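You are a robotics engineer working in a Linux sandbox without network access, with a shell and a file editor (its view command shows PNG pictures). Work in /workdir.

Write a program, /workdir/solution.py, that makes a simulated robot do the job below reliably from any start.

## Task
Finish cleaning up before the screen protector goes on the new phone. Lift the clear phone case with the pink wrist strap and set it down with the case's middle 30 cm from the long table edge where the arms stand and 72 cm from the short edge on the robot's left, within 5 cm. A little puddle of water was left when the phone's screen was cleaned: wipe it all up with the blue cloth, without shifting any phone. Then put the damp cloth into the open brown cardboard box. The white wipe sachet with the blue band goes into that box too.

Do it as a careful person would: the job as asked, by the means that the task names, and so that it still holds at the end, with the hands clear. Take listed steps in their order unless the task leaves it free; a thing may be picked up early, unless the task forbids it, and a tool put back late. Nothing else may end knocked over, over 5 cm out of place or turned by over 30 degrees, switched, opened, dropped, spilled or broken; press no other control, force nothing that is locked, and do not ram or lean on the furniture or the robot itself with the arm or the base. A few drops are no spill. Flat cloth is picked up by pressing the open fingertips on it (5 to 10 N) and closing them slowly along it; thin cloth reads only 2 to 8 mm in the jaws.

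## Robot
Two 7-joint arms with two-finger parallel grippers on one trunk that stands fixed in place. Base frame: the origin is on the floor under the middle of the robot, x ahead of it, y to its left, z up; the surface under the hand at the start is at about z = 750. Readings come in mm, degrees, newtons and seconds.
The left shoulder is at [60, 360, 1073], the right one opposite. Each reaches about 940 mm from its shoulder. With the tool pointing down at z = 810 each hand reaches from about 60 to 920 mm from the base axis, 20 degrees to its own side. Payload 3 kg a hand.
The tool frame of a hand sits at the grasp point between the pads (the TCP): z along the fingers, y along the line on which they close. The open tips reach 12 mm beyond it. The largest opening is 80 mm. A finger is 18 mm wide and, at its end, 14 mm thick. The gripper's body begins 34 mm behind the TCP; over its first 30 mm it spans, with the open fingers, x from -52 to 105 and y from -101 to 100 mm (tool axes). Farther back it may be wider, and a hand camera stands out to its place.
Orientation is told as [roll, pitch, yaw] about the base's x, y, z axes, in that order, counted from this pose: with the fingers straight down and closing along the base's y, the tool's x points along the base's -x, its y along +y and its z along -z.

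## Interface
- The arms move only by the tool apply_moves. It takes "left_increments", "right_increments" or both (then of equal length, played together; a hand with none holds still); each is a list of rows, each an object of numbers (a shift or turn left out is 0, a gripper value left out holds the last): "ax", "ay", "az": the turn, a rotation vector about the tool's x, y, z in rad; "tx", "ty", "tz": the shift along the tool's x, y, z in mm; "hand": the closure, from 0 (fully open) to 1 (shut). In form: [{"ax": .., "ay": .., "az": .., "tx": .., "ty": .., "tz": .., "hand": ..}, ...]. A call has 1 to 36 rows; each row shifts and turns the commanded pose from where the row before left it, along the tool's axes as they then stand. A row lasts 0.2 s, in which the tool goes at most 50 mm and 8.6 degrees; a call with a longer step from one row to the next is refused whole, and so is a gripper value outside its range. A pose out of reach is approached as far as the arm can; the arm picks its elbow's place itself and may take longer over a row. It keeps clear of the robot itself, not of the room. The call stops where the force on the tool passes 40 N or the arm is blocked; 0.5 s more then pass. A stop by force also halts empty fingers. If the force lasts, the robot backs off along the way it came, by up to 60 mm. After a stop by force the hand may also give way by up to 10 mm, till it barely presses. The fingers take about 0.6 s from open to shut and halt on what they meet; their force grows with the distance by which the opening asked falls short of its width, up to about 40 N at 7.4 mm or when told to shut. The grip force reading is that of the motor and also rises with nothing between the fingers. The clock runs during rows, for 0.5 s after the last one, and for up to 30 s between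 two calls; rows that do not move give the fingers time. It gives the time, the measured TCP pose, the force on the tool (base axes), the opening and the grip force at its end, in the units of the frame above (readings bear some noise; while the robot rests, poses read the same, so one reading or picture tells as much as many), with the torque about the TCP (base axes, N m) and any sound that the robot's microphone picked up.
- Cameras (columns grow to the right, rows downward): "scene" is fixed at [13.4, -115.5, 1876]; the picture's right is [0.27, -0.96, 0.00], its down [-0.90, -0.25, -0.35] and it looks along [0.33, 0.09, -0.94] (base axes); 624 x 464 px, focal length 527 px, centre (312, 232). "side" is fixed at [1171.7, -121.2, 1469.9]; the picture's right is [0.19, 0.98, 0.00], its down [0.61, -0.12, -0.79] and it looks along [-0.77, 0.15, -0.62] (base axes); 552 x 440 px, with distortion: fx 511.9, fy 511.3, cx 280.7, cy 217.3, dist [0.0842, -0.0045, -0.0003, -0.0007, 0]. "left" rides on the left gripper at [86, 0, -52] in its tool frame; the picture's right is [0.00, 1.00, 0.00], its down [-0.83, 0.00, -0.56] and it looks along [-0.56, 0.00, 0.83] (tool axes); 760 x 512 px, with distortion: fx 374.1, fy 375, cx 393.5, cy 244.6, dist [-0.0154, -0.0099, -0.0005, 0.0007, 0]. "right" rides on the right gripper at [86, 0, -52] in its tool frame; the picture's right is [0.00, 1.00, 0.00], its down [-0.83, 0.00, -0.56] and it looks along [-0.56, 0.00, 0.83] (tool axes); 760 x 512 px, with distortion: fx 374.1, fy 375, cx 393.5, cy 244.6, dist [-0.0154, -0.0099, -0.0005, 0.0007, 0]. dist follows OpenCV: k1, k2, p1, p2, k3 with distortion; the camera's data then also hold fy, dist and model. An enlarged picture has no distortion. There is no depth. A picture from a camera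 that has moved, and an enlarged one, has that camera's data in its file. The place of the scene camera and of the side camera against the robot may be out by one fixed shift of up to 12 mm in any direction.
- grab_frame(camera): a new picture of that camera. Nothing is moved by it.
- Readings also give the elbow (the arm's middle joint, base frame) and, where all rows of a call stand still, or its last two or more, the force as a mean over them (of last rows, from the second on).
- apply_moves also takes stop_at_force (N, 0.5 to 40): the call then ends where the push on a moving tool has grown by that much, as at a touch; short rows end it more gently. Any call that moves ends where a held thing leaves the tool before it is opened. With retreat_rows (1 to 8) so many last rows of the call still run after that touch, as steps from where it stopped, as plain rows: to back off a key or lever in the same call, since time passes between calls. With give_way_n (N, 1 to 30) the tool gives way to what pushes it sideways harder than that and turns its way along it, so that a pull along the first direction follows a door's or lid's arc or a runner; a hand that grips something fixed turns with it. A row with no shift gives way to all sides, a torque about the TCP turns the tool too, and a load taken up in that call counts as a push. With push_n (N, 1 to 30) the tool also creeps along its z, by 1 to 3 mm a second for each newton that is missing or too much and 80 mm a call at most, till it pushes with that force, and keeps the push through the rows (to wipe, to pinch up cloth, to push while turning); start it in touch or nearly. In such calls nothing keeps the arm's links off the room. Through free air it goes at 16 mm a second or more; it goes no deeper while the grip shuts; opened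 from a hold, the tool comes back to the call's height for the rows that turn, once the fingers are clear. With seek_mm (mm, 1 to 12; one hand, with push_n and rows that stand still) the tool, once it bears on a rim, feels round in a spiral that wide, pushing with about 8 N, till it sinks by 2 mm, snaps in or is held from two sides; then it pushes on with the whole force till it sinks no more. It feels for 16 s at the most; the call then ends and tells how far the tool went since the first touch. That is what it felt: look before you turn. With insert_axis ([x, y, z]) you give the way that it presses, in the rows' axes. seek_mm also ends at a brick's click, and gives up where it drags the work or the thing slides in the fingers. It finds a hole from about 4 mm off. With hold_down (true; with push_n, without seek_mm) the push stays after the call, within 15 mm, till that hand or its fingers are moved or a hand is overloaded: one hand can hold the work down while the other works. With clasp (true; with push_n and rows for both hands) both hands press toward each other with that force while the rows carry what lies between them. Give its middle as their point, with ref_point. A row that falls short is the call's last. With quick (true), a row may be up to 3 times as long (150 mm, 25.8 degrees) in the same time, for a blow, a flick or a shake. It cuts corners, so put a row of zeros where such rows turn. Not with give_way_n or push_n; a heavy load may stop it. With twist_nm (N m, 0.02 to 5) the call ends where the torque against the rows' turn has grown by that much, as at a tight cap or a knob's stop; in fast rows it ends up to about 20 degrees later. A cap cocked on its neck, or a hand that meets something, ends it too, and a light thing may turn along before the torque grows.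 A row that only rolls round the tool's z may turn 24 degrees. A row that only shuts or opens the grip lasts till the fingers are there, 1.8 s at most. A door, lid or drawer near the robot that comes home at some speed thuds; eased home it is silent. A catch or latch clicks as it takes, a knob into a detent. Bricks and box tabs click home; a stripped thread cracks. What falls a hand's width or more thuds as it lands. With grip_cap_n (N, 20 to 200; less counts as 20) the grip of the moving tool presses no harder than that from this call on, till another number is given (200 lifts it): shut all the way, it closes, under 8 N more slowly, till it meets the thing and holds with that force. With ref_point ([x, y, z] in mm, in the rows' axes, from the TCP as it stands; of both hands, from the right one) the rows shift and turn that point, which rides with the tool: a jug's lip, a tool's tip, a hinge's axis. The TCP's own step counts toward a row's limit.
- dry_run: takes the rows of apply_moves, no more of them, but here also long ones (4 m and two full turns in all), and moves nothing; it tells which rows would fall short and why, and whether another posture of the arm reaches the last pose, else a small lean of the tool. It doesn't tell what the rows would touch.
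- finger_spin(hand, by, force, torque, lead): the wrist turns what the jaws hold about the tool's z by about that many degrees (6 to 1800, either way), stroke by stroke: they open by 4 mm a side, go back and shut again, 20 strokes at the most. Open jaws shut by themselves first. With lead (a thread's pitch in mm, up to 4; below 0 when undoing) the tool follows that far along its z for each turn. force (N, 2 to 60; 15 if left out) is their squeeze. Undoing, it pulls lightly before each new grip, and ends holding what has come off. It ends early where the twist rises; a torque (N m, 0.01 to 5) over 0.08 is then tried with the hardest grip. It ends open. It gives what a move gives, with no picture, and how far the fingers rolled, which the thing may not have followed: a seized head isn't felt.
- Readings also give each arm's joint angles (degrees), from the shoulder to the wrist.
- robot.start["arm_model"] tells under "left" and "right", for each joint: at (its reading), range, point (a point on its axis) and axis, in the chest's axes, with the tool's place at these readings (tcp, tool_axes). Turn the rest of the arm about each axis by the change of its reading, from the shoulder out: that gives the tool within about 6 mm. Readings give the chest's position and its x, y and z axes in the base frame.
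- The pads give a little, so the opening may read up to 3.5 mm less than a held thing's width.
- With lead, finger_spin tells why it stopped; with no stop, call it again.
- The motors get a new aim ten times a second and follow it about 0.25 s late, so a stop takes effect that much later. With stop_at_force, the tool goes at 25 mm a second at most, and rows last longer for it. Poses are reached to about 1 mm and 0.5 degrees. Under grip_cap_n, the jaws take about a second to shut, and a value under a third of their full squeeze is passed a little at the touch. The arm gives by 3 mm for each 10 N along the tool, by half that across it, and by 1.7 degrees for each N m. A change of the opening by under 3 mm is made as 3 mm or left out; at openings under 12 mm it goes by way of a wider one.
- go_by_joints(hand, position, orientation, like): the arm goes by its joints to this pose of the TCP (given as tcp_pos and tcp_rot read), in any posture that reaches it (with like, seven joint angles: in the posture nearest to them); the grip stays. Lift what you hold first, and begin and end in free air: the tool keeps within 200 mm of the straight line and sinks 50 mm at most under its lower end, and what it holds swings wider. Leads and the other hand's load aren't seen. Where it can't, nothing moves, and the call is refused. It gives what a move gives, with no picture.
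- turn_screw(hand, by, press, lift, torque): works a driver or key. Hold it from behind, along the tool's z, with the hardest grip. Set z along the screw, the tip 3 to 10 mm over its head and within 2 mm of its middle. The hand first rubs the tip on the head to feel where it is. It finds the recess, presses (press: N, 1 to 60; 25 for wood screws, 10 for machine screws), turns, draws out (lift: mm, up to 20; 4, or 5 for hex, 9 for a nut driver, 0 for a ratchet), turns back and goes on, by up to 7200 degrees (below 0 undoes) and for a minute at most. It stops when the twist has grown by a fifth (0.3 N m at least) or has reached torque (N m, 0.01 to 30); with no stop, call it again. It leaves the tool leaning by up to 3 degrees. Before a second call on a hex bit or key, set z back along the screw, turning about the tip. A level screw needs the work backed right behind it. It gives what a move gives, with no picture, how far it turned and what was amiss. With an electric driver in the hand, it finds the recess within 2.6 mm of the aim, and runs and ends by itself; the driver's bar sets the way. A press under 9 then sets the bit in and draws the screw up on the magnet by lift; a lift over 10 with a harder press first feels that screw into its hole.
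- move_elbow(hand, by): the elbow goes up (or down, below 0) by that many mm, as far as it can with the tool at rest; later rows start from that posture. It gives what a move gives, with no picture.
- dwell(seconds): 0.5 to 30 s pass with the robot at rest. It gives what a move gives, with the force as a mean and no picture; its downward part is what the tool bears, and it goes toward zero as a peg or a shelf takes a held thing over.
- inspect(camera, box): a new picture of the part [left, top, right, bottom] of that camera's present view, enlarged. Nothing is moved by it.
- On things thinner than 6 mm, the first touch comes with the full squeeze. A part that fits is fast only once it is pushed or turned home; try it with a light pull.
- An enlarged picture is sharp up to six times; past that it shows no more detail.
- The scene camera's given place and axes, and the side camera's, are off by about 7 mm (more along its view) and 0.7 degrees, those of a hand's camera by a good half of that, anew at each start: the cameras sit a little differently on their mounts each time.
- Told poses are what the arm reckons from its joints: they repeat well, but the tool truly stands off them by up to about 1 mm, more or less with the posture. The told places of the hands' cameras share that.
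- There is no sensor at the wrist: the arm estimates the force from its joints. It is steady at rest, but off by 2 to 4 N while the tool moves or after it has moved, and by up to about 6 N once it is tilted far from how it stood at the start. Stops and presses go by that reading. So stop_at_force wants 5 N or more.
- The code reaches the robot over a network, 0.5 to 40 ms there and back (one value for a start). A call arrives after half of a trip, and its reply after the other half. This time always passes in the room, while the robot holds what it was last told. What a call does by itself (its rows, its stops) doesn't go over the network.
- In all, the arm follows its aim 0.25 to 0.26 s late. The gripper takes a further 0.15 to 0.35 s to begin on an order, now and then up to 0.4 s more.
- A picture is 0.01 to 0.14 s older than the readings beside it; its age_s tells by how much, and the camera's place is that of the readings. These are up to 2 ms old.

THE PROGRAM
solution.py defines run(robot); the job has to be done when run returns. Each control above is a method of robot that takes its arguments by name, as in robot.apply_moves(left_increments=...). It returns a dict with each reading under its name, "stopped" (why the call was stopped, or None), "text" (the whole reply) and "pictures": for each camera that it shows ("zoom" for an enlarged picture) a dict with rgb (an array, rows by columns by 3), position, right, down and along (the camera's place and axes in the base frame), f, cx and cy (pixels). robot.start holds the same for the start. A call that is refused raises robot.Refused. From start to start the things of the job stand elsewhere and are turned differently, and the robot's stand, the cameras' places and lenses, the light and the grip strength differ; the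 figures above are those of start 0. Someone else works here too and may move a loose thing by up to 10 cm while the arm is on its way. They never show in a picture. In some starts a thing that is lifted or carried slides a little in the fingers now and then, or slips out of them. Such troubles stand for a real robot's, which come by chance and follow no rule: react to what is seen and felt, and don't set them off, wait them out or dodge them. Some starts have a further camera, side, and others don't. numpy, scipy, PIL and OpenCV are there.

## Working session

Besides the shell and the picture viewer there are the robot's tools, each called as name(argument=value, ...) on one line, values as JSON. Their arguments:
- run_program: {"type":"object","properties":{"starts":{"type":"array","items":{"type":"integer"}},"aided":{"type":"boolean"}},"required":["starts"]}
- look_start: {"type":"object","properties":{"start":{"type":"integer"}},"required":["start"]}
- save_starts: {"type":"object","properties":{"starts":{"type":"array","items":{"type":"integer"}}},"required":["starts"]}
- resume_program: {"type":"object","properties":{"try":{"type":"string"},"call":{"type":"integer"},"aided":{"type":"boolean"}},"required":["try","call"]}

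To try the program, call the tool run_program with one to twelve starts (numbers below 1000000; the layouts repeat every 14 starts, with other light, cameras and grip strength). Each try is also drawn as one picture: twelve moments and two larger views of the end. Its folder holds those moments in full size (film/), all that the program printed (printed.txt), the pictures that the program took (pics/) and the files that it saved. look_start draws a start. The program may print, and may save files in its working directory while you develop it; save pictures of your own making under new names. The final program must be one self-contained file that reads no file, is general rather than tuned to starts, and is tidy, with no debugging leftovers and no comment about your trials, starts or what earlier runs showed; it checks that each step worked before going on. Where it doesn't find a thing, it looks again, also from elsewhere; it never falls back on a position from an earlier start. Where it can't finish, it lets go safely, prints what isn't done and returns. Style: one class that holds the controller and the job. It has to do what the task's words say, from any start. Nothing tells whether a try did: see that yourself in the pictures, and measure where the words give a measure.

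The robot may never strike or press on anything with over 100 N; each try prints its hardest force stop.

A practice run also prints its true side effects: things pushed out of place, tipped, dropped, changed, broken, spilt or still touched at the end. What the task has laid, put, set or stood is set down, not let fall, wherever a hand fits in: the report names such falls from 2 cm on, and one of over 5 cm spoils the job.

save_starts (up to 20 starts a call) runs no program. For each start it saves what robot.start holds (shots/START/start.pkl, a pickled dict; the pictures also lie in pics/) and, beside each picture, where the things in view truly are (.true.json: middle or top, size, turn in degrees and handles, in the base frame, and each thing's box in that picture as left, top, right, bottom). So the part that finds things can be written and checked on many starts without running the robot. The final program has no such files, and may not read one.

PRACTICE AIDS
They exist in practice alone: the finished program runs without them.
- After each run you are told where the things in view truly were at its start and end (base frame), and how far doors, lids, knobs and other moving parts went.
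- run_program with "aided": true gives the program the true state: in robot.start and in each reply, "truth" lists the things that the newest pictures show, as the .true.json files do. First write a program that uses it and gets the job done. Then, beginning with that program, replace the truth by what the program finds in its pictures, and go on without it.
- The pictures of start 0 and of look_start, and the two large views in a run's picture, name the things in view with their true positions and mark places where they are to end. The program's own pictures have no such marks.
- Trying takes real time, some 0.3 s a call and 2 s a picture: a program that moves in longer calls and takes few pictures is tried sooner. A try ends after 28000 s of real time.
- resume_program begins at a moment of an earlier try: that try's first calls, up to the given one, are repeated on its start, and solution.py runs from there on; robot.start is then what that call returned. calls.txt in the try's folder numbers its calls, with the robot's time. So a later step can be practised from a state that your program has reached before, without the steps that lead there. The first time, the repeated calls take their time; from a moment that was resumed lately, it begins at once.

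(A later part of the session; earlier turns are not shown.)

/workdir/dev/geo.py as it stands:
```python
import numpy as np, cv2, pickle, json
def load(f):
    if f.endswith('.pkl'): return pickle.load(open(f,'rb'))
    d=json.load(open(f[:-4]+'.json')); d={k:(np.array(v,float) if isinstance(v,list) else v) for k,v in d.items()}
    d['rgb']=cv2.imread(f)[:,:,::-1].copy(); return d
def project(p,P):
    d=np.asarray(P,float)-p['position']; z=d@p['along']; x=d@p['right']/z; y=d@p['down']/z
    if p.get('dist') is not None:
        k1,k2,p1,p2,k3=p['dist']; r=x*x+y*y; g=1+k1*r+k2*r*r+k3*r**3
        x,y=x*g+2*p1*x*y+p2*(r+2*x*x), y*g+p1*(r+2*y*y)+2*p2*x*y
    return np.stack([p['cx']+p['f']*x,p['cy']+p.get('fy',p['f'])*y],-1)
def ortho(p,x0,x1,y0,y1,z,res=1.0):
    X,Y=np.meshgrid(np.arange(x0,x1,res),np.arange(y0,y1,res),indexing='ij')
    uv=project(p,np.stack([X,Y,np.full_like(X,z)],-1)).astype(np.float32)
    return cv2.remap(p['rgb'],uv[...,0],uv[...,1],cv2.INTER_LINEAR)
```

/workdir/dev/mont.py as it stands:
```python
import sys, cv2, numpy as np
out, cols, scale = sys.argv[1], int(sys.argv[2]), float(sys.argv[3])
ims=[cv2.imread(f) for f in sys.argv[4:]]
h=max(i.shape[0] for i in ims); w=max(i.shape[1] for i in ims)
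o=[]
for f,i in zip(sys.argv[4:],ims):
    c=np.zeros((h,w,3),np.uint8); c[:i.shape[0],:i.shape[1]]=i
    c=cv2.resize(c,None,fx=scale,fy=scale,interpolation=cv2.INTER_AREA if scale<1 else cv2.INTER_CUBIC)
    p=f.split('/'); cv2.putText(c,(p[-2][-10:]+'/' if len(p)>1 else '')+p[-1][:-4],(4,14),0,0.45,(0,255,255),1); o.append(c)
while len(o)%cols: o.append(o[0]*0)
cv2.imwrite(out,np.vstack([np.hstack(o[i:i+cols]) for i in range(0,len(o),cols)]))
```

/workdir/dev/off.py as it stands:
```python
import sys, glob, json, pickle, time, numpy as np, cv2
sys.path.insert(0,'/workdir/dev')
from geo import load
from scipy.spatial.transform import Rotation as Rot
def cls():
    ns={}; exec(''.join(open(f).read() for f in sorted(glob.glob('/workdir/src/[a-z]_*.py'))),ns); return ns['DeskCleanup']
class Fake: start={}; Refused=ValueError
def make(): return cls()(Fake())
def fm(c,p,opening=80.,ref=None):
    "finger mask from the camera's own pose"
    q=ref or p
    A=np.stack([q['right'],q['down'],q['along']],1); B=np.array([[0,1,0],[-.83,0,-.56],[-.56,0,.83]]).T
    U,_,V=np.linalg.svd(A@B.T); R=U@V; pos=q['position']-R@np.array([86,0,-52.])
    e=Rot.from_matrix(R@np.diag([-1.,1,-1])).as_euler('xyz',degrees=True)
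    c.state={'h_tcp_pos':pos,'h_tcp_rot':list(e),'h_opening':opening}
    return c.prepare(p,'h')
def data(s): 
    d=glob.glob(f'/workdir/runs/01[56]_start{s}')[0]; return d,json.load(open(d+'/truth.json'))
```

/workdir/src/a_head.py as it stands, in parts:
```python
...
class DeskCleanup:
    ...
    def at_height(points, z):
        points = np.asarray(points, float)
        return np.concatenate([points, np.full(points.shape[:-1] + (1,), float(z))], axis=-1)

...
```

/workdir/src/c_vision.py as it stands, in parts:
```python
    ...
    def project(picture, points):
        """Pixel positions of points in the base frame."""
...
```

View /workdir/view/m1.png

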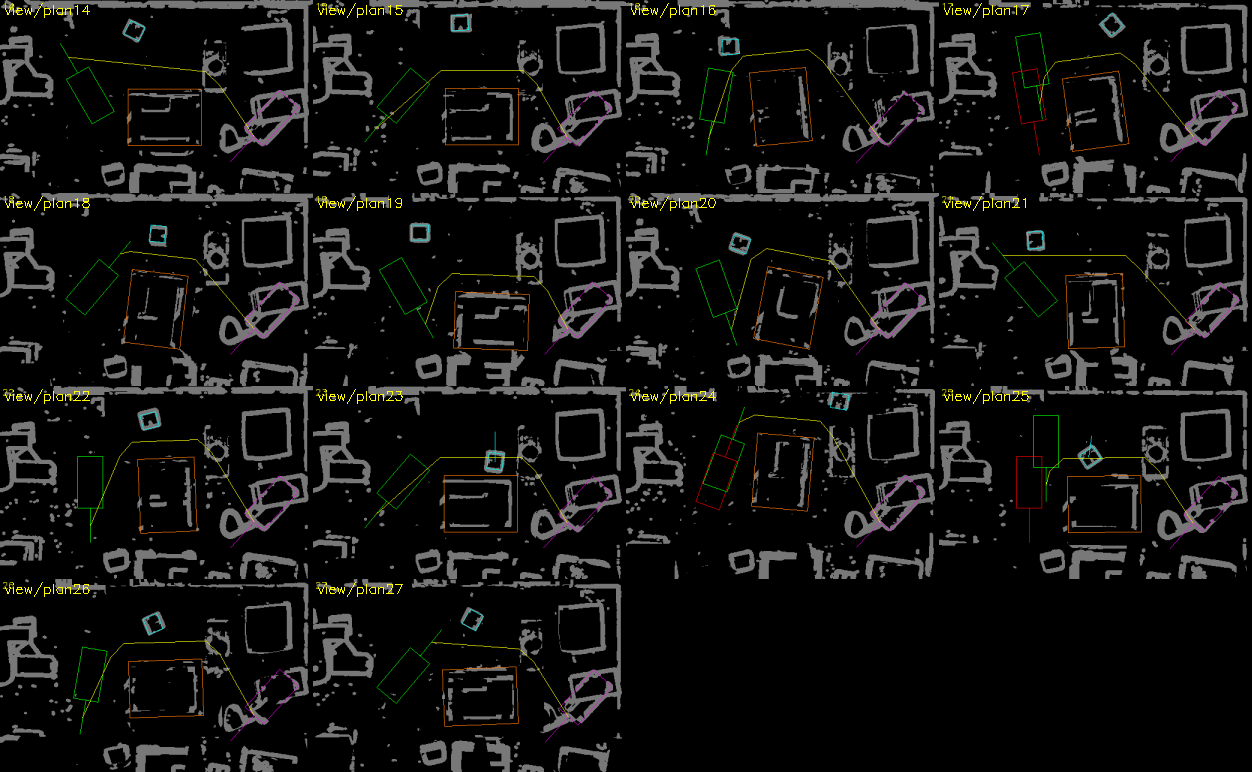

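run_program(starts=[0,1,3,9])

```text
start 0: the program ran to its end; ended at 730 s after 394 calls; force stops 0; side effects: cloth on the floor; cloth was laid on the spill, not wiped over it; picture: runs/019_start0/film.png
truly, at the start (base frame, mm): clear phone case middle [572.0, 334.0, 758.0], turned -133.0 degrees; clear middle patch top [500.0, -270.0, 750.0], turned -90.0 degrees; wet wipe sachet middle [282.0, -119.0, 751.0], turned -116.0 degrees; open cardboard box middle [573.0, -20.0, 815.0], turned -90.0 degrees; microfibre cloth middle [344.0, 318.0, 751.0], its own corners [[262.0, 388.0, 751.0], [274.0, 241.0, 751.0], [421.0, 249.0, 751.0], [409.0, 396.0, 751.0]], 100% lying open; felt squeegee middle [759.0, -185.0, 753.0], turned -78.0 degrees; screen protector middle [536.0, 354.0, 751.0], turned -170.0 degrees; backing film middle [540.0, 355.0, 751.0], turned -170.0 degrees; paper sleeve middle [534.0, 369.0, 752.0]; strap collar middle [647.0, 258.0, 756.0], turned to -0.8 degrees (shut -95.0, open 95.0); wrist strap middle [643.0, 203.0, 754.0]; new phone middle [400.0, 150.0, 755.0], turned -90.0 degrees; fitting tray middle [785.0, -20.0, 756.0], turned -2.0 degrees
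truly, at the end (base frame, mm): clear phone case middle [504.0, -269.0, 756.0], turned 74.0 degrees; clear middle patch top [500.0, -270.0, 750.0], turned -90.0 degrees; wet wipe sachet middle [281.0, -122.0, 751.0], turned -116.0 degrees; open cardboard box middle [573.0, -20.0, 815.0], turned -90.0 degrees; microfibre cloth middle [403.0, 493.0, 8.0], its own corners [[382.0, 444.0, 15.0], [356.0, 496.0, 11.0], [405.0, 476.0, 11.0], [453.0, 466.0, 13.0]], 39% lying open; square card middle [300.0, -608.0, 750.0], turned -80.0 degrees; clear wrapper middle [433.0, -583.0, 752.0]; star card middle [359.0, -513.0, 751.0], turned -90.0 degrees; spare card holder middle [481.0, -691.0, 751.0], turned 96.0 degrees; trapezium card middle [336.0, -491.0, 750.0], turned -86.0 degrees; circle card middle [400.0, -503.0, 750.0], turned -90.0 degrees; triangle card middle [419.0, -481.0, 751.0], turned -54.0 degrees
truly, parts that move: strap collar turns from -95 (shut) to 95 (open) degrees: -0.8 at the start, -1.1 to 87.6 on the way, 0.1 at the end; strap ring turns from -55 (shut) to 105 (open) degrees: 0.1 at the start, -4 to 55.4 on the way, 55.4 at the end; new phone volume up key slides from 0 (shut) to 1 (open) mm: -0 at the start, -0 to -0 on the way, -0 at the end; new phone volume down key slides from 0 (shut) to 1 (open) mm: -0 at the start, -0 to -0 on the way, -0 at the end; new phone power key slides from 0 (shut) to 1 (open) mm: -0 at the start, -0 to -0 on the way, -0 at the end
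(left,[45.0, 41.0],0,[496.3, -273.1, 170.0])
56 touch_down -> 764.0
59 take(left,case) -> None open 1.3
76 touch_down -> 786.6
93 calibrate(right) -> pic err [-1.0, -1.0]
93 find(case) -> ([501.3, -267.1, 164.0],pic)
102 find(phone) -> ([401.2, 150.3, -0.6],pic)
105 find(cloth) -> ([343.3, 317.1, 0.0],pic)
118 touch_down -> 763.8
123 take(left,cloth) -> None open 2.2
134 check_screen -> n=11922
Trouble: the box leaves no room to wipe
146 touch_down -> 764.7
157 find(cloth) -> ([342.3, 316.5, 17.2],pic)
167 touch_down -> 769.0
178 take(left,cloth) -> None open 5.1
184 check_screen -> n=11786
Trouble: the box leaves no room to wipe
195 touch_down -> 765.8
200 find(cloth) -> ([344.5, 322.4, 14.7],pic)
210 touch_down -> 763.9
221 take(left,cloth) -> None open 5.4
228 check_screen -> n=11784
Trouble: the box leaves no room to wipe
238 touch_down -> 764.5
244 find(cloth) -> ([338.9, 326.6, 16.3],pic)
256 touch_down -> 764.8
264 take(left,cloth) -> None open 3.4
279 check_screen -> n=12239
Trouble: the box leaves no room to wipe
291 touch_down -> 764.8
314 survey((cloth)) -> None
332 survey((cloth)) -> None
Trouble: the cloth was not found
350 survey((cloth)) -> None
366 survey((cloth)) -> None
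Trouble: the cloth was not found
384 survey((cloth)) -> None
401 survey((cloth)) -> None
Trouble: the cloth was not found
405 shows_in_box(cloth) -> False
422 survey((cloth)) -> None
438 survey((cloth)) -> None
Trouble: the cloth was not found
442 shows_in_box(cloth) -> False
459 survey((cloth)) -> None
477 survey((cloth)) -> None
Trouble: the cloth was not found
481 shows_in_box(cloth) -> False
498 survey((cloth)) -> None
516 survey((cloth)) -> None
Trouble: the cloth was not found
520 shows_in_box(cloth) -> False
536 survey((cloth)) -> None
552 survey((cloth)) -> None
Trouble: the cloth was not found
555 shows_in_box(cloth) -> False
572 survey((cloth)) -> None
589 survey((cloth)) -> None
Trouble: the cloth was not found
592 shows_in_box(cloth) -> False
610 survey((cloth)) -> None
627 survey((cloth)) -> None
Trouble: the cloth was not found
631 shows_in_box(cloth) -> False
648 survey((cloth)) -> None
666 survey((cloth)) -> None
Trouble: the cloth was not found
670 find(sachet) -> ([284.1, -118.8, 334.5],pic)
681 touch_down -> 762.5
683 take(right,sachet) -> None open 49.1
Trouble: the fingers met something over the box
710 touch_down -> 770.0
718 shows_in_box(sachet) -> True
Not done: wiping the phone, putting the cloth into the box
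table [205.8, 450.8, -0.8] clock 730.4

start 1: the program ran to its end; ended at 791 s after 401 calls; force stops 5, the hardest at 40 N; side effects: cloth on the floor; picture: runs/019_start1/film.png
truly, at the start (base frame, mm): clear phone case middle [572.0, 234.0, 758.0], turned -133.0 degrees; clear middle patch top [500.0, -370.0, 750.0], turned -90.0 degrees; wet wipe sachet middle [259.0, -184.0, 751.0], turned 93.0 degrees; open cardboard box middle [573.0, -120.0, 815.0], turned -90.0 degrees; microfibre cloth middle [344.0, 218.0, 751.0], its own corners [[262.0, 289.0, 751.0], [274.0, 141.0, 751.0], [421.0, 149.0, 751.0], [409.0, 296.0, 751.0]], 100% lying open; felt squeegee middle [760.0, -285.0, 753.0], turned -78.0 degrees; strap ring middle [640.0, 175.0, 756.0], turned to 0.1 degrees (shut -55.0, open 105.0); strap collar middle [647.0, 158.0, 756.0], turned to -0.8 degrees (shut -95.0, open 95.0); fitting tray middle [785.0, -120.0, 756.0], turned -2.0 degrees
truly, at the end (base frame, mm): clear phone case middle [513.0, -372.0, 771.0], turned -100.0 degrees; clear middle patch top [500.0, -370.0, 750.0], turned -90.0 degrees; wet wipe sachet middle [259.0, -184.0, 751.0], turned 93.0 degrees; open cardboard box middle [573.0, -120.0, 815.0], turned -90.0 degrees; microfibre cloth middle [307.0, 654.0, 16.0], its own corners [[255.0, 634.0, 4.0], [337.0, 632.0, 2.0], [322.0, 685.0, 4.0], [321.0, 634.0, 1.0]], 20% lying open; star card middle [360.0, -613.0, 751.0], turned -90.0 degrees; trapezium card middle [336.0, -591.0, 750.0], turned -85.0 degrees; square card middle [300.0, -708.0, 750.0], turned -80.0 degrees; circle card middle [400.0, -603.0, 750.0], turned -90.0 degrees; clear wrapper middle [433.0, -683.0, 752.0];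 triangle card middle [420.0, -581.0, 751.0], turned -54.0 degrees; card holder middle [462.0, -557.0, 752.0], turned -92.0 degrees; spare card holder middle [481.0, -791.0, 751.0], turned 97.0 degrees
truly, parts that move: strap ring turns from -55 (shut) to 105 (open) degrees: 0.1 at the start, -0.8 to 76.2 on the way, 35.7 at the end; strap collar turns from -95 (shut) to 95 (open) degrees: -0.8 at the start, -0.9 to 94.9 on the way, 91.2 at the end; new phone volume up key slides from 0 (shut) to 1 (open) mm: -0 at the start, -0 to -0 on the way, -0 at the end; new phone volume down key slides from 0 (shut) to 1 (open) mm: -0 at the start, -0 to -0 on the way, -0 at the end; new phone power key slides from 0 (shut) to 1 (open) mm: -0 at the start, -0 to -0 on the way, -0 at the end
ind(cloth) -> ([347.2, 213.1, -15.1],pic)
171 touch_down -> 764.0
178 take(left,cloth) -> None open 4.0
184 check_screen -> n=9523
Trouble: the box leaves no room to wipe
195 touch_down -> 764.1
201 find(cloth) -> ([349.1, 210.6, -10.8],pic)
211 touch_down -> 764.1
222 take(left,cloth) -> None open 4.0
228 check_screen -> n=9433
Trouble: the box leaves no room to wipe
236 touch_down -> 764.2
241 find(cloth) -> ([347.9, 214.6, -39.1],pic)
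254 touch_down -> 763.8
265 take(left,cloth) -> None open 4.6
275 check_screen -> n=9510
Trouble: the box leaves no room to wipe
289 touch_down -> 763.6
297 find(cloth) -> ([344.2, 218.1, -34.5],pic)
309 touch_down -> 765.7
317 take(left,cloth) -> None open 3.2
324 check_screen -> n=9500
Trouble: the box leaves no room to wipe
335 touch_down -> 766.8
341 find(cloth) -> ([342.0, 214.5, 9.0],pic)
354 touch_down -> 763.6
364 take(left,cloth) -> None open 5.6
373 check_screen -> n=9523
Trouble: the box leaves no room to wipe
386 touch_down -> 764.1
394 find(cloth) -> ([357.7, 208.4, 39.5],pic)
407 touch_down -> 763.8
414 take(left,cloth) -> None open 4.2
423 check_screen -> n=9343
Trouble: the box leaves no room to wipe
437 touch_down -> 764.0
451 shows_in_box(cloth) -> False
459 find(cloth) -> ([326.3, 255.3, -37.4],pic)
470 touch_down -> 762.3
476 take(left,cloth) -> None open 2.8
503 shows_in_box(cloth) -> False
Trouble: the cloth does not show inside the box
504 shows_in_box(cloth) -> False
523 survey((cloth)) -> None
532 find(cloth) -> ([837.4, 418.7, -26.9],pic)
Trouble: no hand can take the cloth where it lies
541 shows_in_box(cloth) -> False
563 survey((cloth)) -> None
580 survey((cloth)) -> None
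Trouble: the cloth was not found
583 shows_in_box(cloth) -> False
598 survey((cloth)) -> None
615 survey((cloth)) -> None
Trouble: the cloth was not found
619 shows_in_box(cloth) -> False
634 survey((cloth)) -> None
650 survey((cloth)) -> None
Trouble: the cloth was not found
654 shows_in_box(cloth) -> False
672 survey((cloth)) -> None
689 survey((cloth)) -> None
Trouble: the cloth was not found
692 shows_in_box(cloth) -> False
708 survey((cloth)) -> None
725 survey((cloth)) -> None
Trouble: the cloth was not found
729 find(sachet) -> ([256.6, -183.9, 183.0],pic)
741 touch_down -> 762.4
743 take(right,sachet) -> None open 49.0
Trouble: the fingers met something over the box
771 touch_down -> 762.4
778 shows_in_box(sachet) -> True
Not done: wiping the phone, putting the cloth into the box
table [208.7, 351.6, -0.2] clock 790.6

start 3: the program ran to its end; ended at 272 s after 120 calls; force stops 1, the hardest at 40 N; side effects: none; picture: runs/019_start3/film.png
truly, at the start (base frame, mm): clear phone case middle [622.0, 284.0, 758.0], turned -133.0 degrees; clear middle patch top [550.0, -320.0, 750.0], turned -90.0 degrees; wet wipe sachet middle [316.0, -48.0, 751.0], turned -140.0 degrees; open cardboard box middle [601.0, -104.0, 815.0], turned 7.0 degrees; microfibre cloth middle [394.0, 268.0, 751.0], its own corners [[312.0, 338.0, 751.0], [324.0, 191.0, 751.0], [471.0, 199.0, 751.0], [459.0, 346.0, 751.0]], 100% lying open; paper sleeve middle [584.0, 319.0, 752.0]; screen protector middle [586.0, 304.0, 751.0], turned -170.0 degrees; backing film middle [590.0, 305.0, 751.0], turned -170.0 degrees; new phone middle [450.0, 100.0, 755.0], turned -90.0 degrees
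truly, at the end (base frame, mm): clear phone case middle [533.0, -316.0, 756.0], turned 111.0 degrees; clear middle patch top [550.0, -320.0, 750.0], turned -90.0 degrees; wet wipe sachet middle [596.0, -98.0, 774.0], turned 84.0 degrees; open cardboard box middle [601.0, -104.0, 815.0], turned 7.0 degrees; microfibre cloth middle [611.0, -101.0, 764.0], its own corners [[653.0, -47.0, 757.0], [546.0, -123.0, 757.0], [550.0, -133.0, 757.0], [662.0, -125.0, 760.0]], 40% lying open; square card middle [350.0, -658.0, 750.0], turned -80.0 degrees; star card middle [409.0, -563.0, 751.0], turned -90.0 degrees; trapezium card middle [386.0, -541.0, 750.0], turned -86.0 degrees; clear wrapper middle [483.0, -633.0, 752.0]; circle card middle [450.0, -553.0, 750.0], turned -90.0 degrees; triangle card middle [469.0, -531.0, 751.0], turned -54.0 degrees
truly, parts that move: strap ring turns from -55 (shut) to 105 (open) degrees: 0.1 at the start, -5.9 to 76.8 on the way, 29.8 at the end; strap collar turns from -95 (shut) to 95 (open) degrees: -0.8 at the start, -0.8 to 86.3 on the way, 0.1 at the end; new phone volume up key slides from 0 (shut) to 1 (open) mm: -0 at the start, -0 to -0 on the way, -0 at the end; new phone volume down key slides from 0 (shut) to 1 (open) mm: -0 at the start, -0 to -0 on the way, -0 at the end; new phone power key slides from 0 (shut) to 1 (open) mm: -0 at the start, -0 to -0 on the way, -0 at the end
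18 survey((case,phone,cloth,sachet)) -> None
46 calibrate(left) -> pic err [-5.5, 1.5]
46 find(case) -> ([621.4, 283.4, -42.8],pic)
46 plan_case -> (left,[45.0, -41.0],0,[521.0, -318.0, -160.0])
60 touch_down -> 763.0
62 take(left,case) -> None open 1.1
80 touch_down -> 782.8
99 calibrate(right) -> pic err [-1.0, -1.0]
99 find(case) -> ([534.0, -315.0, -158.8],pic)
108 find(phone) -> ([449.9, 99.9, 0.6],pic)
110 find(cloth) -> ([392.9, 266.7, 1.3],pic)
122 touch_down -> 763.5
130 take(left,cloth) -> None open 6.5
138 check_screen -> n=9728
148 touch_down -> 780.5
178 check_screen -> []
206 shows_in_box(cloth) -> True
209 find(sachet) -> ([317.7, -47.5, 310.0],pic)
Trouble: the sachet has been moved
224 find(sachet) -> ([326.7, -106.5, 310.0],pic)
236 touch_down -> 762.4
238 take(right,sachet) -> None open 54.0
259 shows_in_box(sachet) -> True
All done.
table [251.0, 392.0, 0.0] clock 272.1

start 9: the program ran to its end; ended at 964 s after 472 calls; force stops 5, the hardest at 40 N; side effects: clear case was dropped, not set down; clear phone case was let fall 13 cm into its place; picture: runs/019_start9/film.png
truly, at the start (base frame, mm): clear phone case middle [572.0, 234.0, 758.0], turned -133.0 degrees; clear middle patch top [500.0, -370.0, 750.0], turned -90.0 degrees; wet wipe sachet middle [431.0, -66.0, 751.0], turned -8.0 degrees; open cardboard box middle [573.0, -120.0, 815.0], turned -90.0 degrees; microfibre cloth middle [344.0, 218.0, 751.0], its own corners [[262.0, 288.0, 751.0], [274.0, 141.0, 751.0], [421.0, 149.0, 751.0], [409.0, 296.0, 751.0]], 100% lying open; felt squeegee middle [759.0, -285.0, 753.0], turned -78.0 degrees; paper sleeve middle [534.0, 269.0, 752.0]; screen protector middle [536.0, 254.0, 751.0], turned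 -170.0 degrees; backing film middle [540.0, 255.0, 751.0], turned -170.0 degrees; fitting tray middle [785.0, -120.0, 756.0], turned -2.0 degrees; strap collar middle [647.0, 158.0, 756.0], turned to -0.8 degrees (shut -95.0, open 95.0)
truly, at the end (base frame, mm): clear phone case middle [385.0, -352.0, 772.0], turned -107.0 degrees; clear middle patch top [500.0, -370.0, 750.0], turned -90.0 degrees; wet wipe sachet middle [568.0, -175.0, 770.0], turned -2.0 degrees; open cardboard box middle [573.0, -120.0, 815.0], turned -90.0 degrees; microfibre cloth middle [580.0, -137.0, 776.0], its own corners [[620.0, -126.0, 770.0], [585.0, -136.0, 756.0], [569.0, -154.0, 757.0], [601.0, -168.0, 758.0]], 13% lying open; star card middle [359.0, -613.0, 751.0], turned -90.0 degrees; trapezium card middle [336.0, -591.0, 750.0], turned -86.0 degrees; square card middle [300.0, -708.0, 750.0], turned -80.0 degrees; circle card middle [400.0, -603.0, 750.0], turned -90.0 degrees; clear wrapper middle [433.0, -683.0, 752.0]; triangle card middle [419.0, -581.0, 751.0], turned -54.0 degrees; card holder middle [461.0, -557.0, 752.0], turned -92.0 degrees; spare card holder middle [481.0, -791.0, 751.0], turned 96.0 degrees
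truly, parts that move: strap collar turns from -95 (shut) to 95 (open) degrees: -0.8 at the start, -0.8 to 93.8 on the way, 91 at the end; strap ring turns from -55 (shut) to 105 (open) degrees: 0.1 at the start, 0.1 to 76.5 on the way, 33.1 at the end; new phone volume down key slides from 0 (shut) to 1 (open) mm: -0 at the start, -0 to -0 on the way, -0 at the end; new phone volume up key slides from 0 (shut) to 1 (open) mm: -0 at the start, -0 to -0 on the way, -0 at the end; new phone power key slides from 0 (shut) to 1 (open) mm: -0 at the start, -0 to -0 on the way, -0 at the end
2 touch_down -> 765.2
329 take(left,cloth) -> None open 4.4
336 check_screen -> n=9805
Trouble: the box leaves no room to wipe
346 touch_down -> 766.6
356 find(cloth) -> ([344.6, 210.9, 20.6],pic)
365 touch_down -> 770.5
378 take(left,cloth) -> None open 5.5
384 check_screen -> n=9823
Trouble: the box leaves no room to wipe
395 touch_down -> 765.6
401 find(cloth) -> ([328.1, 233.8, -33.1],pic)
412 touch_down -> 764.1
425 take(left,cloth) -> None open 6.9
432 check_screen -> n=9789
Trouble: the box leaves no room to wipe
443 touch_down -> 767.8
449 find(cloth) -> ([329.2, 231.6, -29.1],pic)
462 touch_down -> 762.5
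472 take(left,cloth) -> None open 5.5
482 check_screen -> n=9853
Trouble: the box leaves no room to wipe
495 touch_down -> 763.7
508 find(cloth) -> ([338.8, 239.6, -35.7],pic)
518 touch_down -> 764.9
530 take(left,cloth) -> None open 6.0
536 check_screen -> n=9860
Trouble: the box leaves no room to wipe
547 touch_down -> 765.2
553 find(cloth) -> ([337.0, 239.7, -36.9],pic)
564 touch_down -> 762.3
573 take(left,cloth) -> None open 5.1
580 check_screen -> n=9889
Trouble: the box leaves no room to wipe
592 touch_down -> 763.3
603 shows_in_box(cloth) -> False
610 find(cloth) -> ([351.7, 248.6, 42.6],pic)
622 touch_down -> 762.7
629 take(left,cloth) -> None open 6.0
656 shows_in_box(cloth) -> False
Trouble: the cloth does not show inside the box
657 shows_in_box(cloth) -> False
677 survey((cloth)) -> None
696 survey((cloth)) -> None
Trouble: the cloth was not found
700 shows_in_box(cloth) -> False
717 survey((cloth)) -> None
736 survey((cloth)) -> None
Trouble: the cloth was not found
739 shows_in_box(cloth) -> False
755 survey((cloth)) -> None
772 survey((cloth)) -> None
Trouble: the cloth was not found
775 shows_in_box(cloth) -> False
792 survey((cloth)) -> None
809 survey((cloth)) -> None
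Trouble: the cloth was not found
812 shows_in_box(cloth) -> False
828 survey((cloth)) -> None
846 survey((cloth)) -> None
Trouble: the cloth was not found
850 shows_in_box(cloth) -> False
867 survey((cloth)) -> None
886 survey((cloth)) -> None
Trouble: the cloth was not found
890 find(sachet) -> ([430.2, -65.3, 81.5],pic)
890 plan_drag -> ([-90.0, 0.0, 0.0],[434.0, -65.3, 767.5],0,-22)
903 touch_down -> 767.6
913 find(sachet) -> ([339.2, -65.3, 81.5],pic)
925 touch_down -> 762.3
927 take(right,sachet) -> None open 54.1
950 shows_in_box(sachet) -> True
Not done: moving the case, wiping the phone, putting the cloth into the box
table [205.4, 348.2, -0.5] clock 963.6
```

```bash
cd /workdir; for s in 0 1 9; do echo "== $s"; head -45 runs/019_start$s/printed.txt | cut -c1-200 | awk '/find\(phone/{n++} n<1' ; done; head -c 1500 runs/019_start9/calls.txt
```

```text
== 0
17 survey((case,phone,cloth,sachet)) -> None
43 calibrate(left) -> pic err [1.0, -4.0]
43 find(case) -> ([572.2, 334.3, -43.4],pic)
43 plan_case -> (left,[45.0, 41.0],0,[496.3, -273.1, 170.0])
56 touch_down -> 764.0
59 take(left,case) -> None open 1.3
76 touch_down -> 786.6
93 calibrate(right) -> pic err [-1.0, -1.0]
93 find(case) -> ([501.3, -267.1, 164.0],pic)
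== 1
17 survey((case,phone,cloth,sachet)) -> None
49 calibrate(left) -> pic err [3.0, -0.0]
49 find(case) -> ([567.2, 237.6, -42.2],pic)
49 plan_case -> (right,[45.0, -41.0],0,[505.6, -369.7, -10.0])
70 touch_down -> 763.6
72 take(right,case) -> None open 1.0
92 touch_down -> 783.1
102 calibrate(right) -> pic err [-0.5, 4.5]
102 find(case) -> ([517.1, -373.2, -10.2],pic)
== 9
18 survey((case,phone,cloth,sachet)) -> None
44 calibrate(left) -> pic err [1.0, -2.0]
44 find(case) -> ([571.4, 232.3, -43.4],pic)
44 plan_case -> (right,[45.0, -41.0],0,[499.1, -374.4, -10.0])
65 touch_down -> 762.7
68 take(right,case) -> None open 1.0
87 touch_down -> 785.0
98 calibrate(right) -> pic err [0.5, 2.5]
98 find(case) -> ([467.6, -370.9, -10.2],pic)
98 plan_case -> (right,[25.0, -41.0],180,[499.1, -374.4, -10.0])
112 touch_down -> 762.3
   ! take {'left': ([331.7, 649.9, 1151.5], 80.0), 'right': ([486.0, -414.9, 764.4], 0.0)} None
Trouble: the jaws missed the case
124 find(case) -> ([381.6, -356.9, -11.4],pic)
124 plan_case -> (right,[25.0, -41.0],180,[499.1, -374.4, -10.0])
140 touch_down -> 763.8
   ! take {'left': ([331.7, 649.9, 1151.5], 80.0), 'right': ([397.8, -402.1, 765.8], 0.3)} None
Trouble: the jaws missed the case
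152 find(case) -> ([384.6, -358.9, -11.4],pic)
152 plan_case -> (right,[25.0, -41.0],180,[499.1, -374.4, -10.0])
168 touch_down -> 763.7
   ! take {'left': ([331.7, 649.9, 1151.5], 80.0), 'right': ([400.4, -403.7, 765.8], 0.2)} None
Trouble: the jaws missed the case
179 find(case) -> ([385.6, -359.9, -12.0],pic)
179 plan_case -> (right,[25.0, -41.0],0,[499.1, -374.4, -10.0])
193 touch_down -> 762.2
196 take(right,case) -> None open 1.1
Trouble: the case slipped out of the fingers
202 find(case) -> ([388.2, -350.6, -15.4],pic)
202 plan_case -> (right,[25.0, -41.0],180,[499.1, -374.4, -10.0])
Trouble: the case has been moved
221 find(case) -> ([389.2, -352.6, -17.2],pic)
221 plan_case -> (right,[25.0, -41.0],180,[499.1, -374.4, -10.0])
Trouble: the case has been moved
239 find(case) -> ([389.2, -352.6, -17.2],pic)
239 plan_case -> (right,[25.0, -41.0],180,[499.1, -374.4, -10.0])
Trouble: the case has been moved
1 2.8 s apply_moves
2 4.5 s apply_moves
3 4.6 s grab_frame
4 6.1 s apply_moves
5 6.2 s grab_frame
6 10.1 s apply_moves
7 13.0 s apply_moves
8 13.0 s grab_frame
9 14.5 s apply_moves
10 14.6 s grab_frame
11 17.5 s apply_moves
12 17.6 s grab_frame
13 36.6 s apply_moves
14 40.1 s apply_moves
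15 40.2 s grab_frame
16 44.2 s apply_moves
17 44.3 s grab_frame
18 48.0 s apply_moves
19 51.9 s apply_moves
20 56.7 s apply_moves
21 58.0 s apply_moves
22 58.1 s grab_frame
23 60.1 s apply_moves
24 65.1 s apply_moves
25 65.8 s apply_moves
26 67.5 s apply_moves
27 68.9 s apply_moves
28 70.6 s apply_moves
29 73.2 s apply_moves
30 74.7 s apply_moves
31 77.8 s apply_moves
32 79.1 s apply_moves
33 81.7 s apply_moves
34 85.0 s apply_moves
35 86.8 s apply_moves
36 89.3 s apply_moves
37 90.7 s apply_moves
38 92.0 s apply_moves
39 93.8 s apply_moves
40 93.8 s grab_frame
41 97.9 s apply_moves
42 97.9 s grab_frame
43 103.6 s apply_moves
44 105.2 s apply_moves
45 105.2 s grab_frame
46 107.6 s apply_moves
47 112.3 s apply_moves
48 113.1 s apply_moves
49 114.8 s apply_moves
50 116.3 s apply_moves
51 118.9 s apply_moves
52 124.0 s apply_moves
53 124.1 s grab_frame
54 131.9 s apply_moves
55 133.4 s apply_moves
56 133.5 s grab_frame
57 135.8 s apply_moves
58 140.1 s apply_moves
59 140.8 s apply_moves
60 142.7 s apply_moves
61 144.1 s apply_moves
62 146.4 s apply_moves
63 151.6 s apply_moves
64 151.6 s grab_frame
65 159.9 s apply_moves
66 161.3 s apply_moves
67 161.3 s grab_frame
68 163.5 s apply_moves
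69 167.
```

View /workdir/runs/019_start3/film.png

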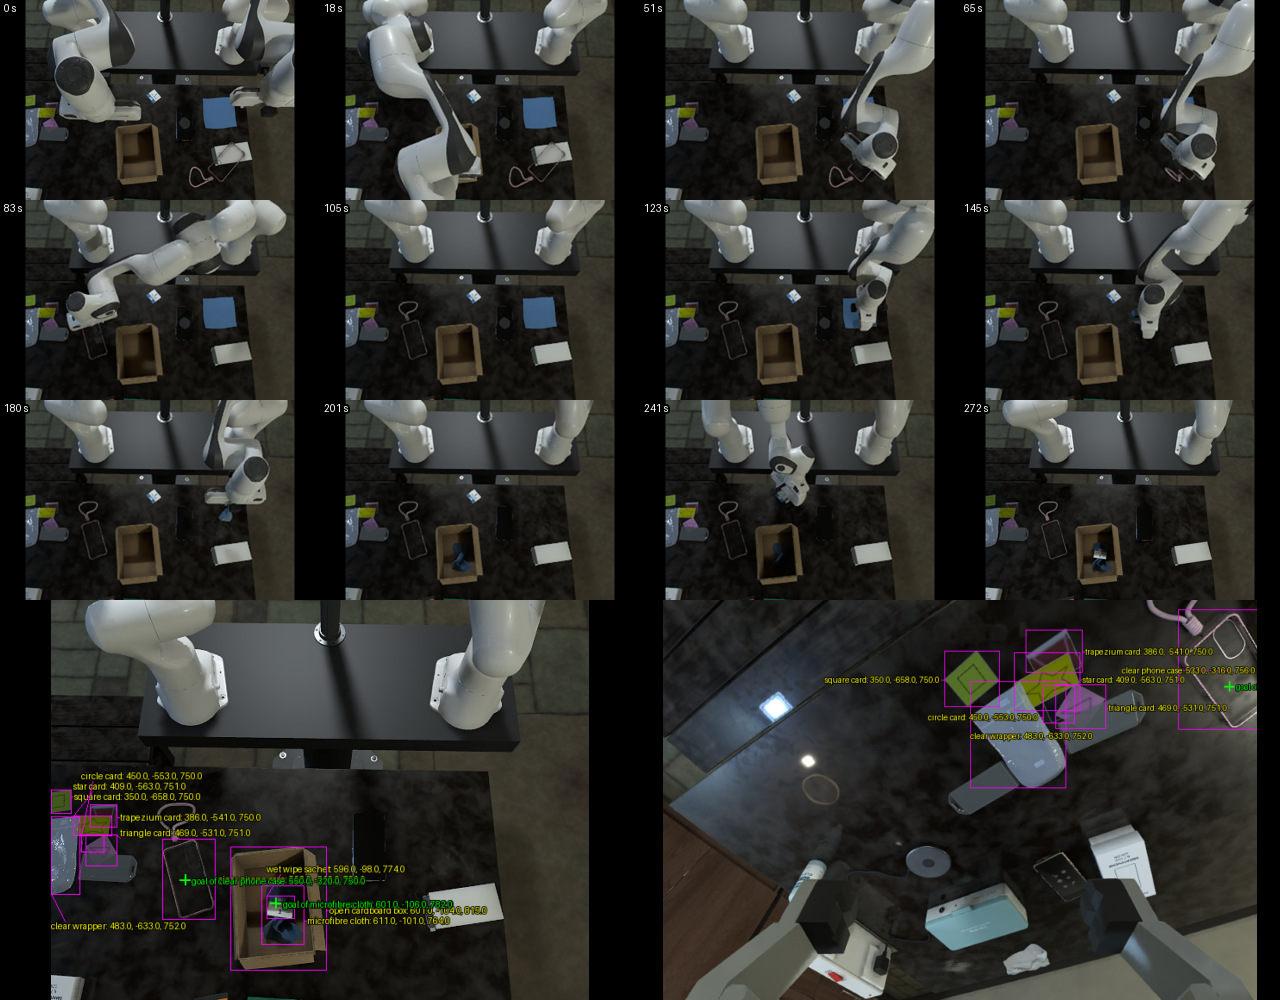

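```bash
cd /workdir && ls runs/019_start9/pics | head -40 | tr '\n' ' '; ls runs/019_start0/*.pkl | tr '\n' ' '; grep -n "touch\|go \[525\|truth" runs/003_start0/printed.txt | cut -c1-200 | head -20; P=$(ls runs/019_start9/pics/*.png | sed -n '13,20p'); python3 dev/mont.py view/m1.png 3 0.7 $P runs/019_start0/final_box.png
```

```text
000_left.json 000_left.png 000_right.json 000_right.png 000_scene.json 000_scene.png 000_side.json 000_side.png 003_left.json 003_left.png 006_left.json 006_left.png 010_right.json 010_right.png 012_right.json 012_right.png 014_right.json 014_right.png 018_left.json 018_left.png 021_left.json 021_left.png 028_right.json 028_right.png 051_right.json 051_right.png 054_right.json 054_right.png 058_right.json 058_right.png 068_right.json 068_right.png 072_right.json 072_right.png 082_right.json 082_right.png 086_right.json 086_right.png 096_right.json 096_right.png runs/019_start0/box1.pkl runs/019_start0/box10.pkl runs/019_start0/box11.pkl runs/019_start0/box12.pkl runs/019_start0/box13.pkl runs/019_start0/box14.pkl runs/019_start0/box7.pkl runs/019_start0/box8.pkl runs/019_start0/box9.pkl runs/019_start0/water2.pkl runs/019_start0/water3.pkl runs/019_start0/water4.pkl runs/019_start0/water5.pkl runs/019_start0/water6.pkl 10:   truth clear phone case {'centre': [573.0, 335.0, 787.0], 'yaw': -133.0, 'tilt': 1, 'foot_top_z': [780.0, 794.0]}
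11:   truth paper sleeve {'centre': [534.0, 369.0, 752.0], 'top_z': 756.0}
13:   truth clear phone case {'centre': [572.0, 335.0, 1056.0], 'yaw': -133.0, 'tilt': 1, 'foot_top_z': [1049.0, 1063.0]}
14:   truth wrist strap {'centre': [643.0, 263.0, 982.0], 'top_z': 1028.0}
16:   truth clear phone case {'centre': [478.0, -280.0, 1052.0], 'yaw': -90.0, 'tilt': 1, 'foot_top_z': [1046.0, 1059.0]}
17:   truth wrist strap {'centre': [576.0, -282.0, 977.0], 'top_z': 1024.0}
20:   truth clear phone case {'centre': [502.0, -270.0, 779.0], 'yaw': -90.0, 'tilt': 6, 'foot_top_z': [763.0, 794.0]}
21:   truth wrist strap {'centre': [625.0, -279.0, 755.0], 'top_z': 760.0}
23:   truth clear phone case {'centre': [503.0, -270.0, 772.0], 'yaw': -90.0, 'tilt': 10, 'foot_top_z': [750.0, 793.0]}
26:   truth clear phone case {'centre': [493.0, -276.0, 756.0], 'yaw': -96.0, 'tilt': 0, 'foot_top_z': [750.0, 761.0]}
27:   truth wrist strap {'centre': [651.0, -271.0, 754.0], 'top_z': 757.0}
37:   truth microfibre cloth {'centre': [342.0, 320.0, 891.0], 'top_z': 918.0, 'own_corners': [[270.0, 346.0, 867.0], [289.0, 282.0, 858.0], [411.0, 291.0, 868.0], [384.0, 350.0, 852.0]]}
```

View /workdir/view/m1.png

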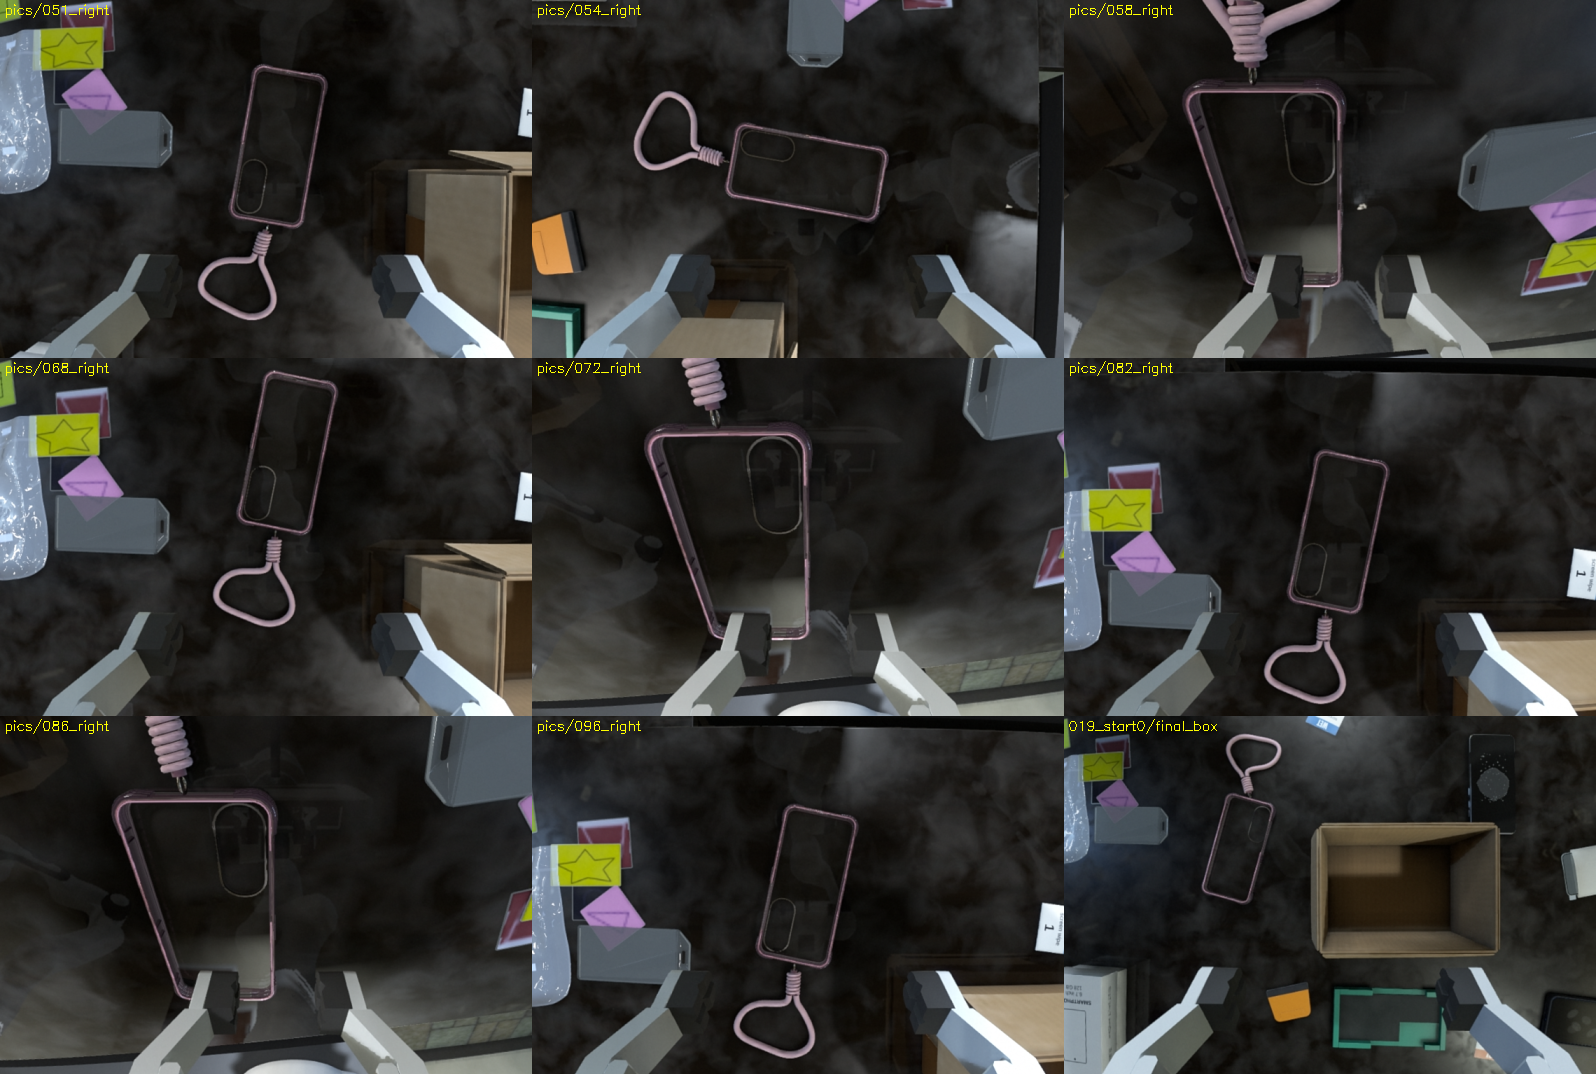

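```bash
cd /workdir && cat > dev/t8.py <<'E'
from off import *
import re
ims=[]
for f in sys.argv[1:]:
    p,box,table=pickle.load(open(f,'rb')); c=make(); c.box=box; c.table=table
    px=c.project(p,c.at_height(box[:2],880)).astype(int); im=np.pad(p['rgb'],((200,200),(200,200),(0,0)))[px[1]+40:px[1]+360,px[0]+40:px[0]+360,::-1].copy()
    cv2.putText(im,f[9:-4],(3,14),0,.45,(0,255,255)); ims.append(im)
while len(ims)%5: ims.append(ims[0]*0)
cv2.imwrite('view/m1.png',np.vstack([np.hstack(ims[i:i+5]) for i in range(0,len(ims),5)]))
E
python3 dev/t8.py $(ls -v runs/019_start3/box*.pkl | tail -2) $(ls -v runs/019_start9/box*.pkl | sed -n '2,3p;$p') $(ls -v runs/019_start1/box*.pkl | sed -n '2,4p;$p') $(ls -v runs/019_start0/box*.pkl | tail -1); ls runs/019_start1/pics/*.png | sed -n '40,62p' | tr '\n' ' '; awk '$2>470 && $2<535' runs/019_start1/calls.txt | tr '\n' ';'
```

```text
runs/019_start1/pics/197_left.png runs/019_start1/pics/209_left.png runs/019_start1/pics/210_zoom.png runs/019_start1/pics/219_left.png runs/019_start1/pics/222_left.png runs/019_start1/pics/233_left.png runs/019_start1/pics/234_zoom.png runs/019_start1/pics/245_right.png runs/019_start1/pics/248_left.png runs/019_start1/pics/252_left.png runs/019_start1/pics/262_left.png runs/019_start1/pics/272_right.png runs/019_start1/pics/274_right.png runs/019_start1/pics/276_right.png runs/019_start1/pics/278_right.png runs/019_start1/pics/282_left.png runs/019_start1/pics/284_left.png runs/019_start1/pics/287_right.png runs/019_start1/pics/289_right.png runs/019_start1/pics/292_left.png runs/019_start1/pics/296_right.png runs/019_start1/pics/300_left.png runs/019_start1/pics/302_left.png 216 470.5 s apply_moves;217 471.9 s apply_moves;218 472.8 s apply_moves;219 475.5 s apply_moves;220 477.7 s apply_moves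;221 479.4 s apply_moves;222 483.4 s apply_moves;223 483.4 s grab_frame;224 485.3 s apply_moves;225 487.8 s apply_moves;226 489.6 s apply_moves;227 490.9 s dwell;228 492.6 s apply_moves;229 493.8 s apply_moves;230 498.3 s apply_moves;231 502.6 s apply_moves;232 502.6 s grab_frame;233 504.3 s apply_moves;234 504.3 s grab_frame;235 506.0 s apply_moves;236 506.1 s grab_frame;237 507.8 s apply_moves;238 507.9 s grab_frame;239 511.6 s apply_moves;240 514.1 s apply_moves;241 514.2 s grab_frame;242 515.7 s apply_moves;243 515.8 s grab_frame;244 518.7 s apply_moves;245 521.5 s apply_moves;246 521.5 s grab_frame;247 523.1 s apply_moves;248 523.1 s grab_frame;249 527.8 s apply_moves;250 531.7 s apply_moves;251 531.7 s grab_frame;252 533.3 s apply_moves;
```

View /workdir/view/m1.png

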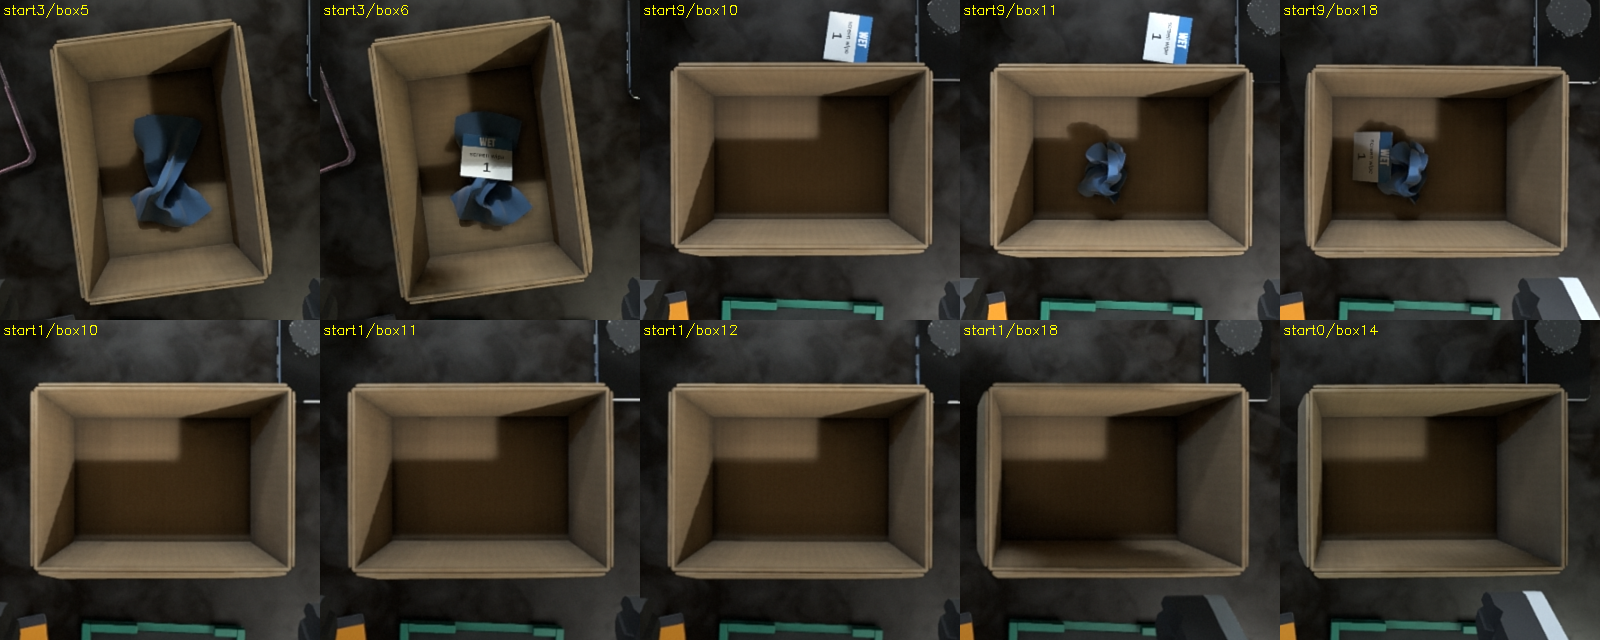

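```bash
cd /workdir && ls runs/019_start0/pics/*.png | sed -n '26,36p' | tr '\n' ' '; python3 dev/mont.py view/m1.png 3 0.6 $(ls runs/019_start0/pics/*.png | sed -n '29,34p') runs/019_start1/pics/{248,252,262}_left.png runs/019_start3/final_phone.png $(ls runs/019_start3/pics/*zoom.png | sed -n '2,3p')
```

```text
runs/019_start0/pics/107_zoom.png runs/019_start0/pics/117_left.png runs/019_start0/pics/120_left.png runs/019_start0/pics/132_left.png runs/019_start0/pics/133_zoom.png runs/019_start0/pics/142_left.png runs/019_start0/pics/146_left.png runs/019_start0/pics/157_left.png runs/019_start0/pics/158_zoom.png runs/019_start0/pics/161_left.png runs/019_start0/pics/162_zoom.png 
```

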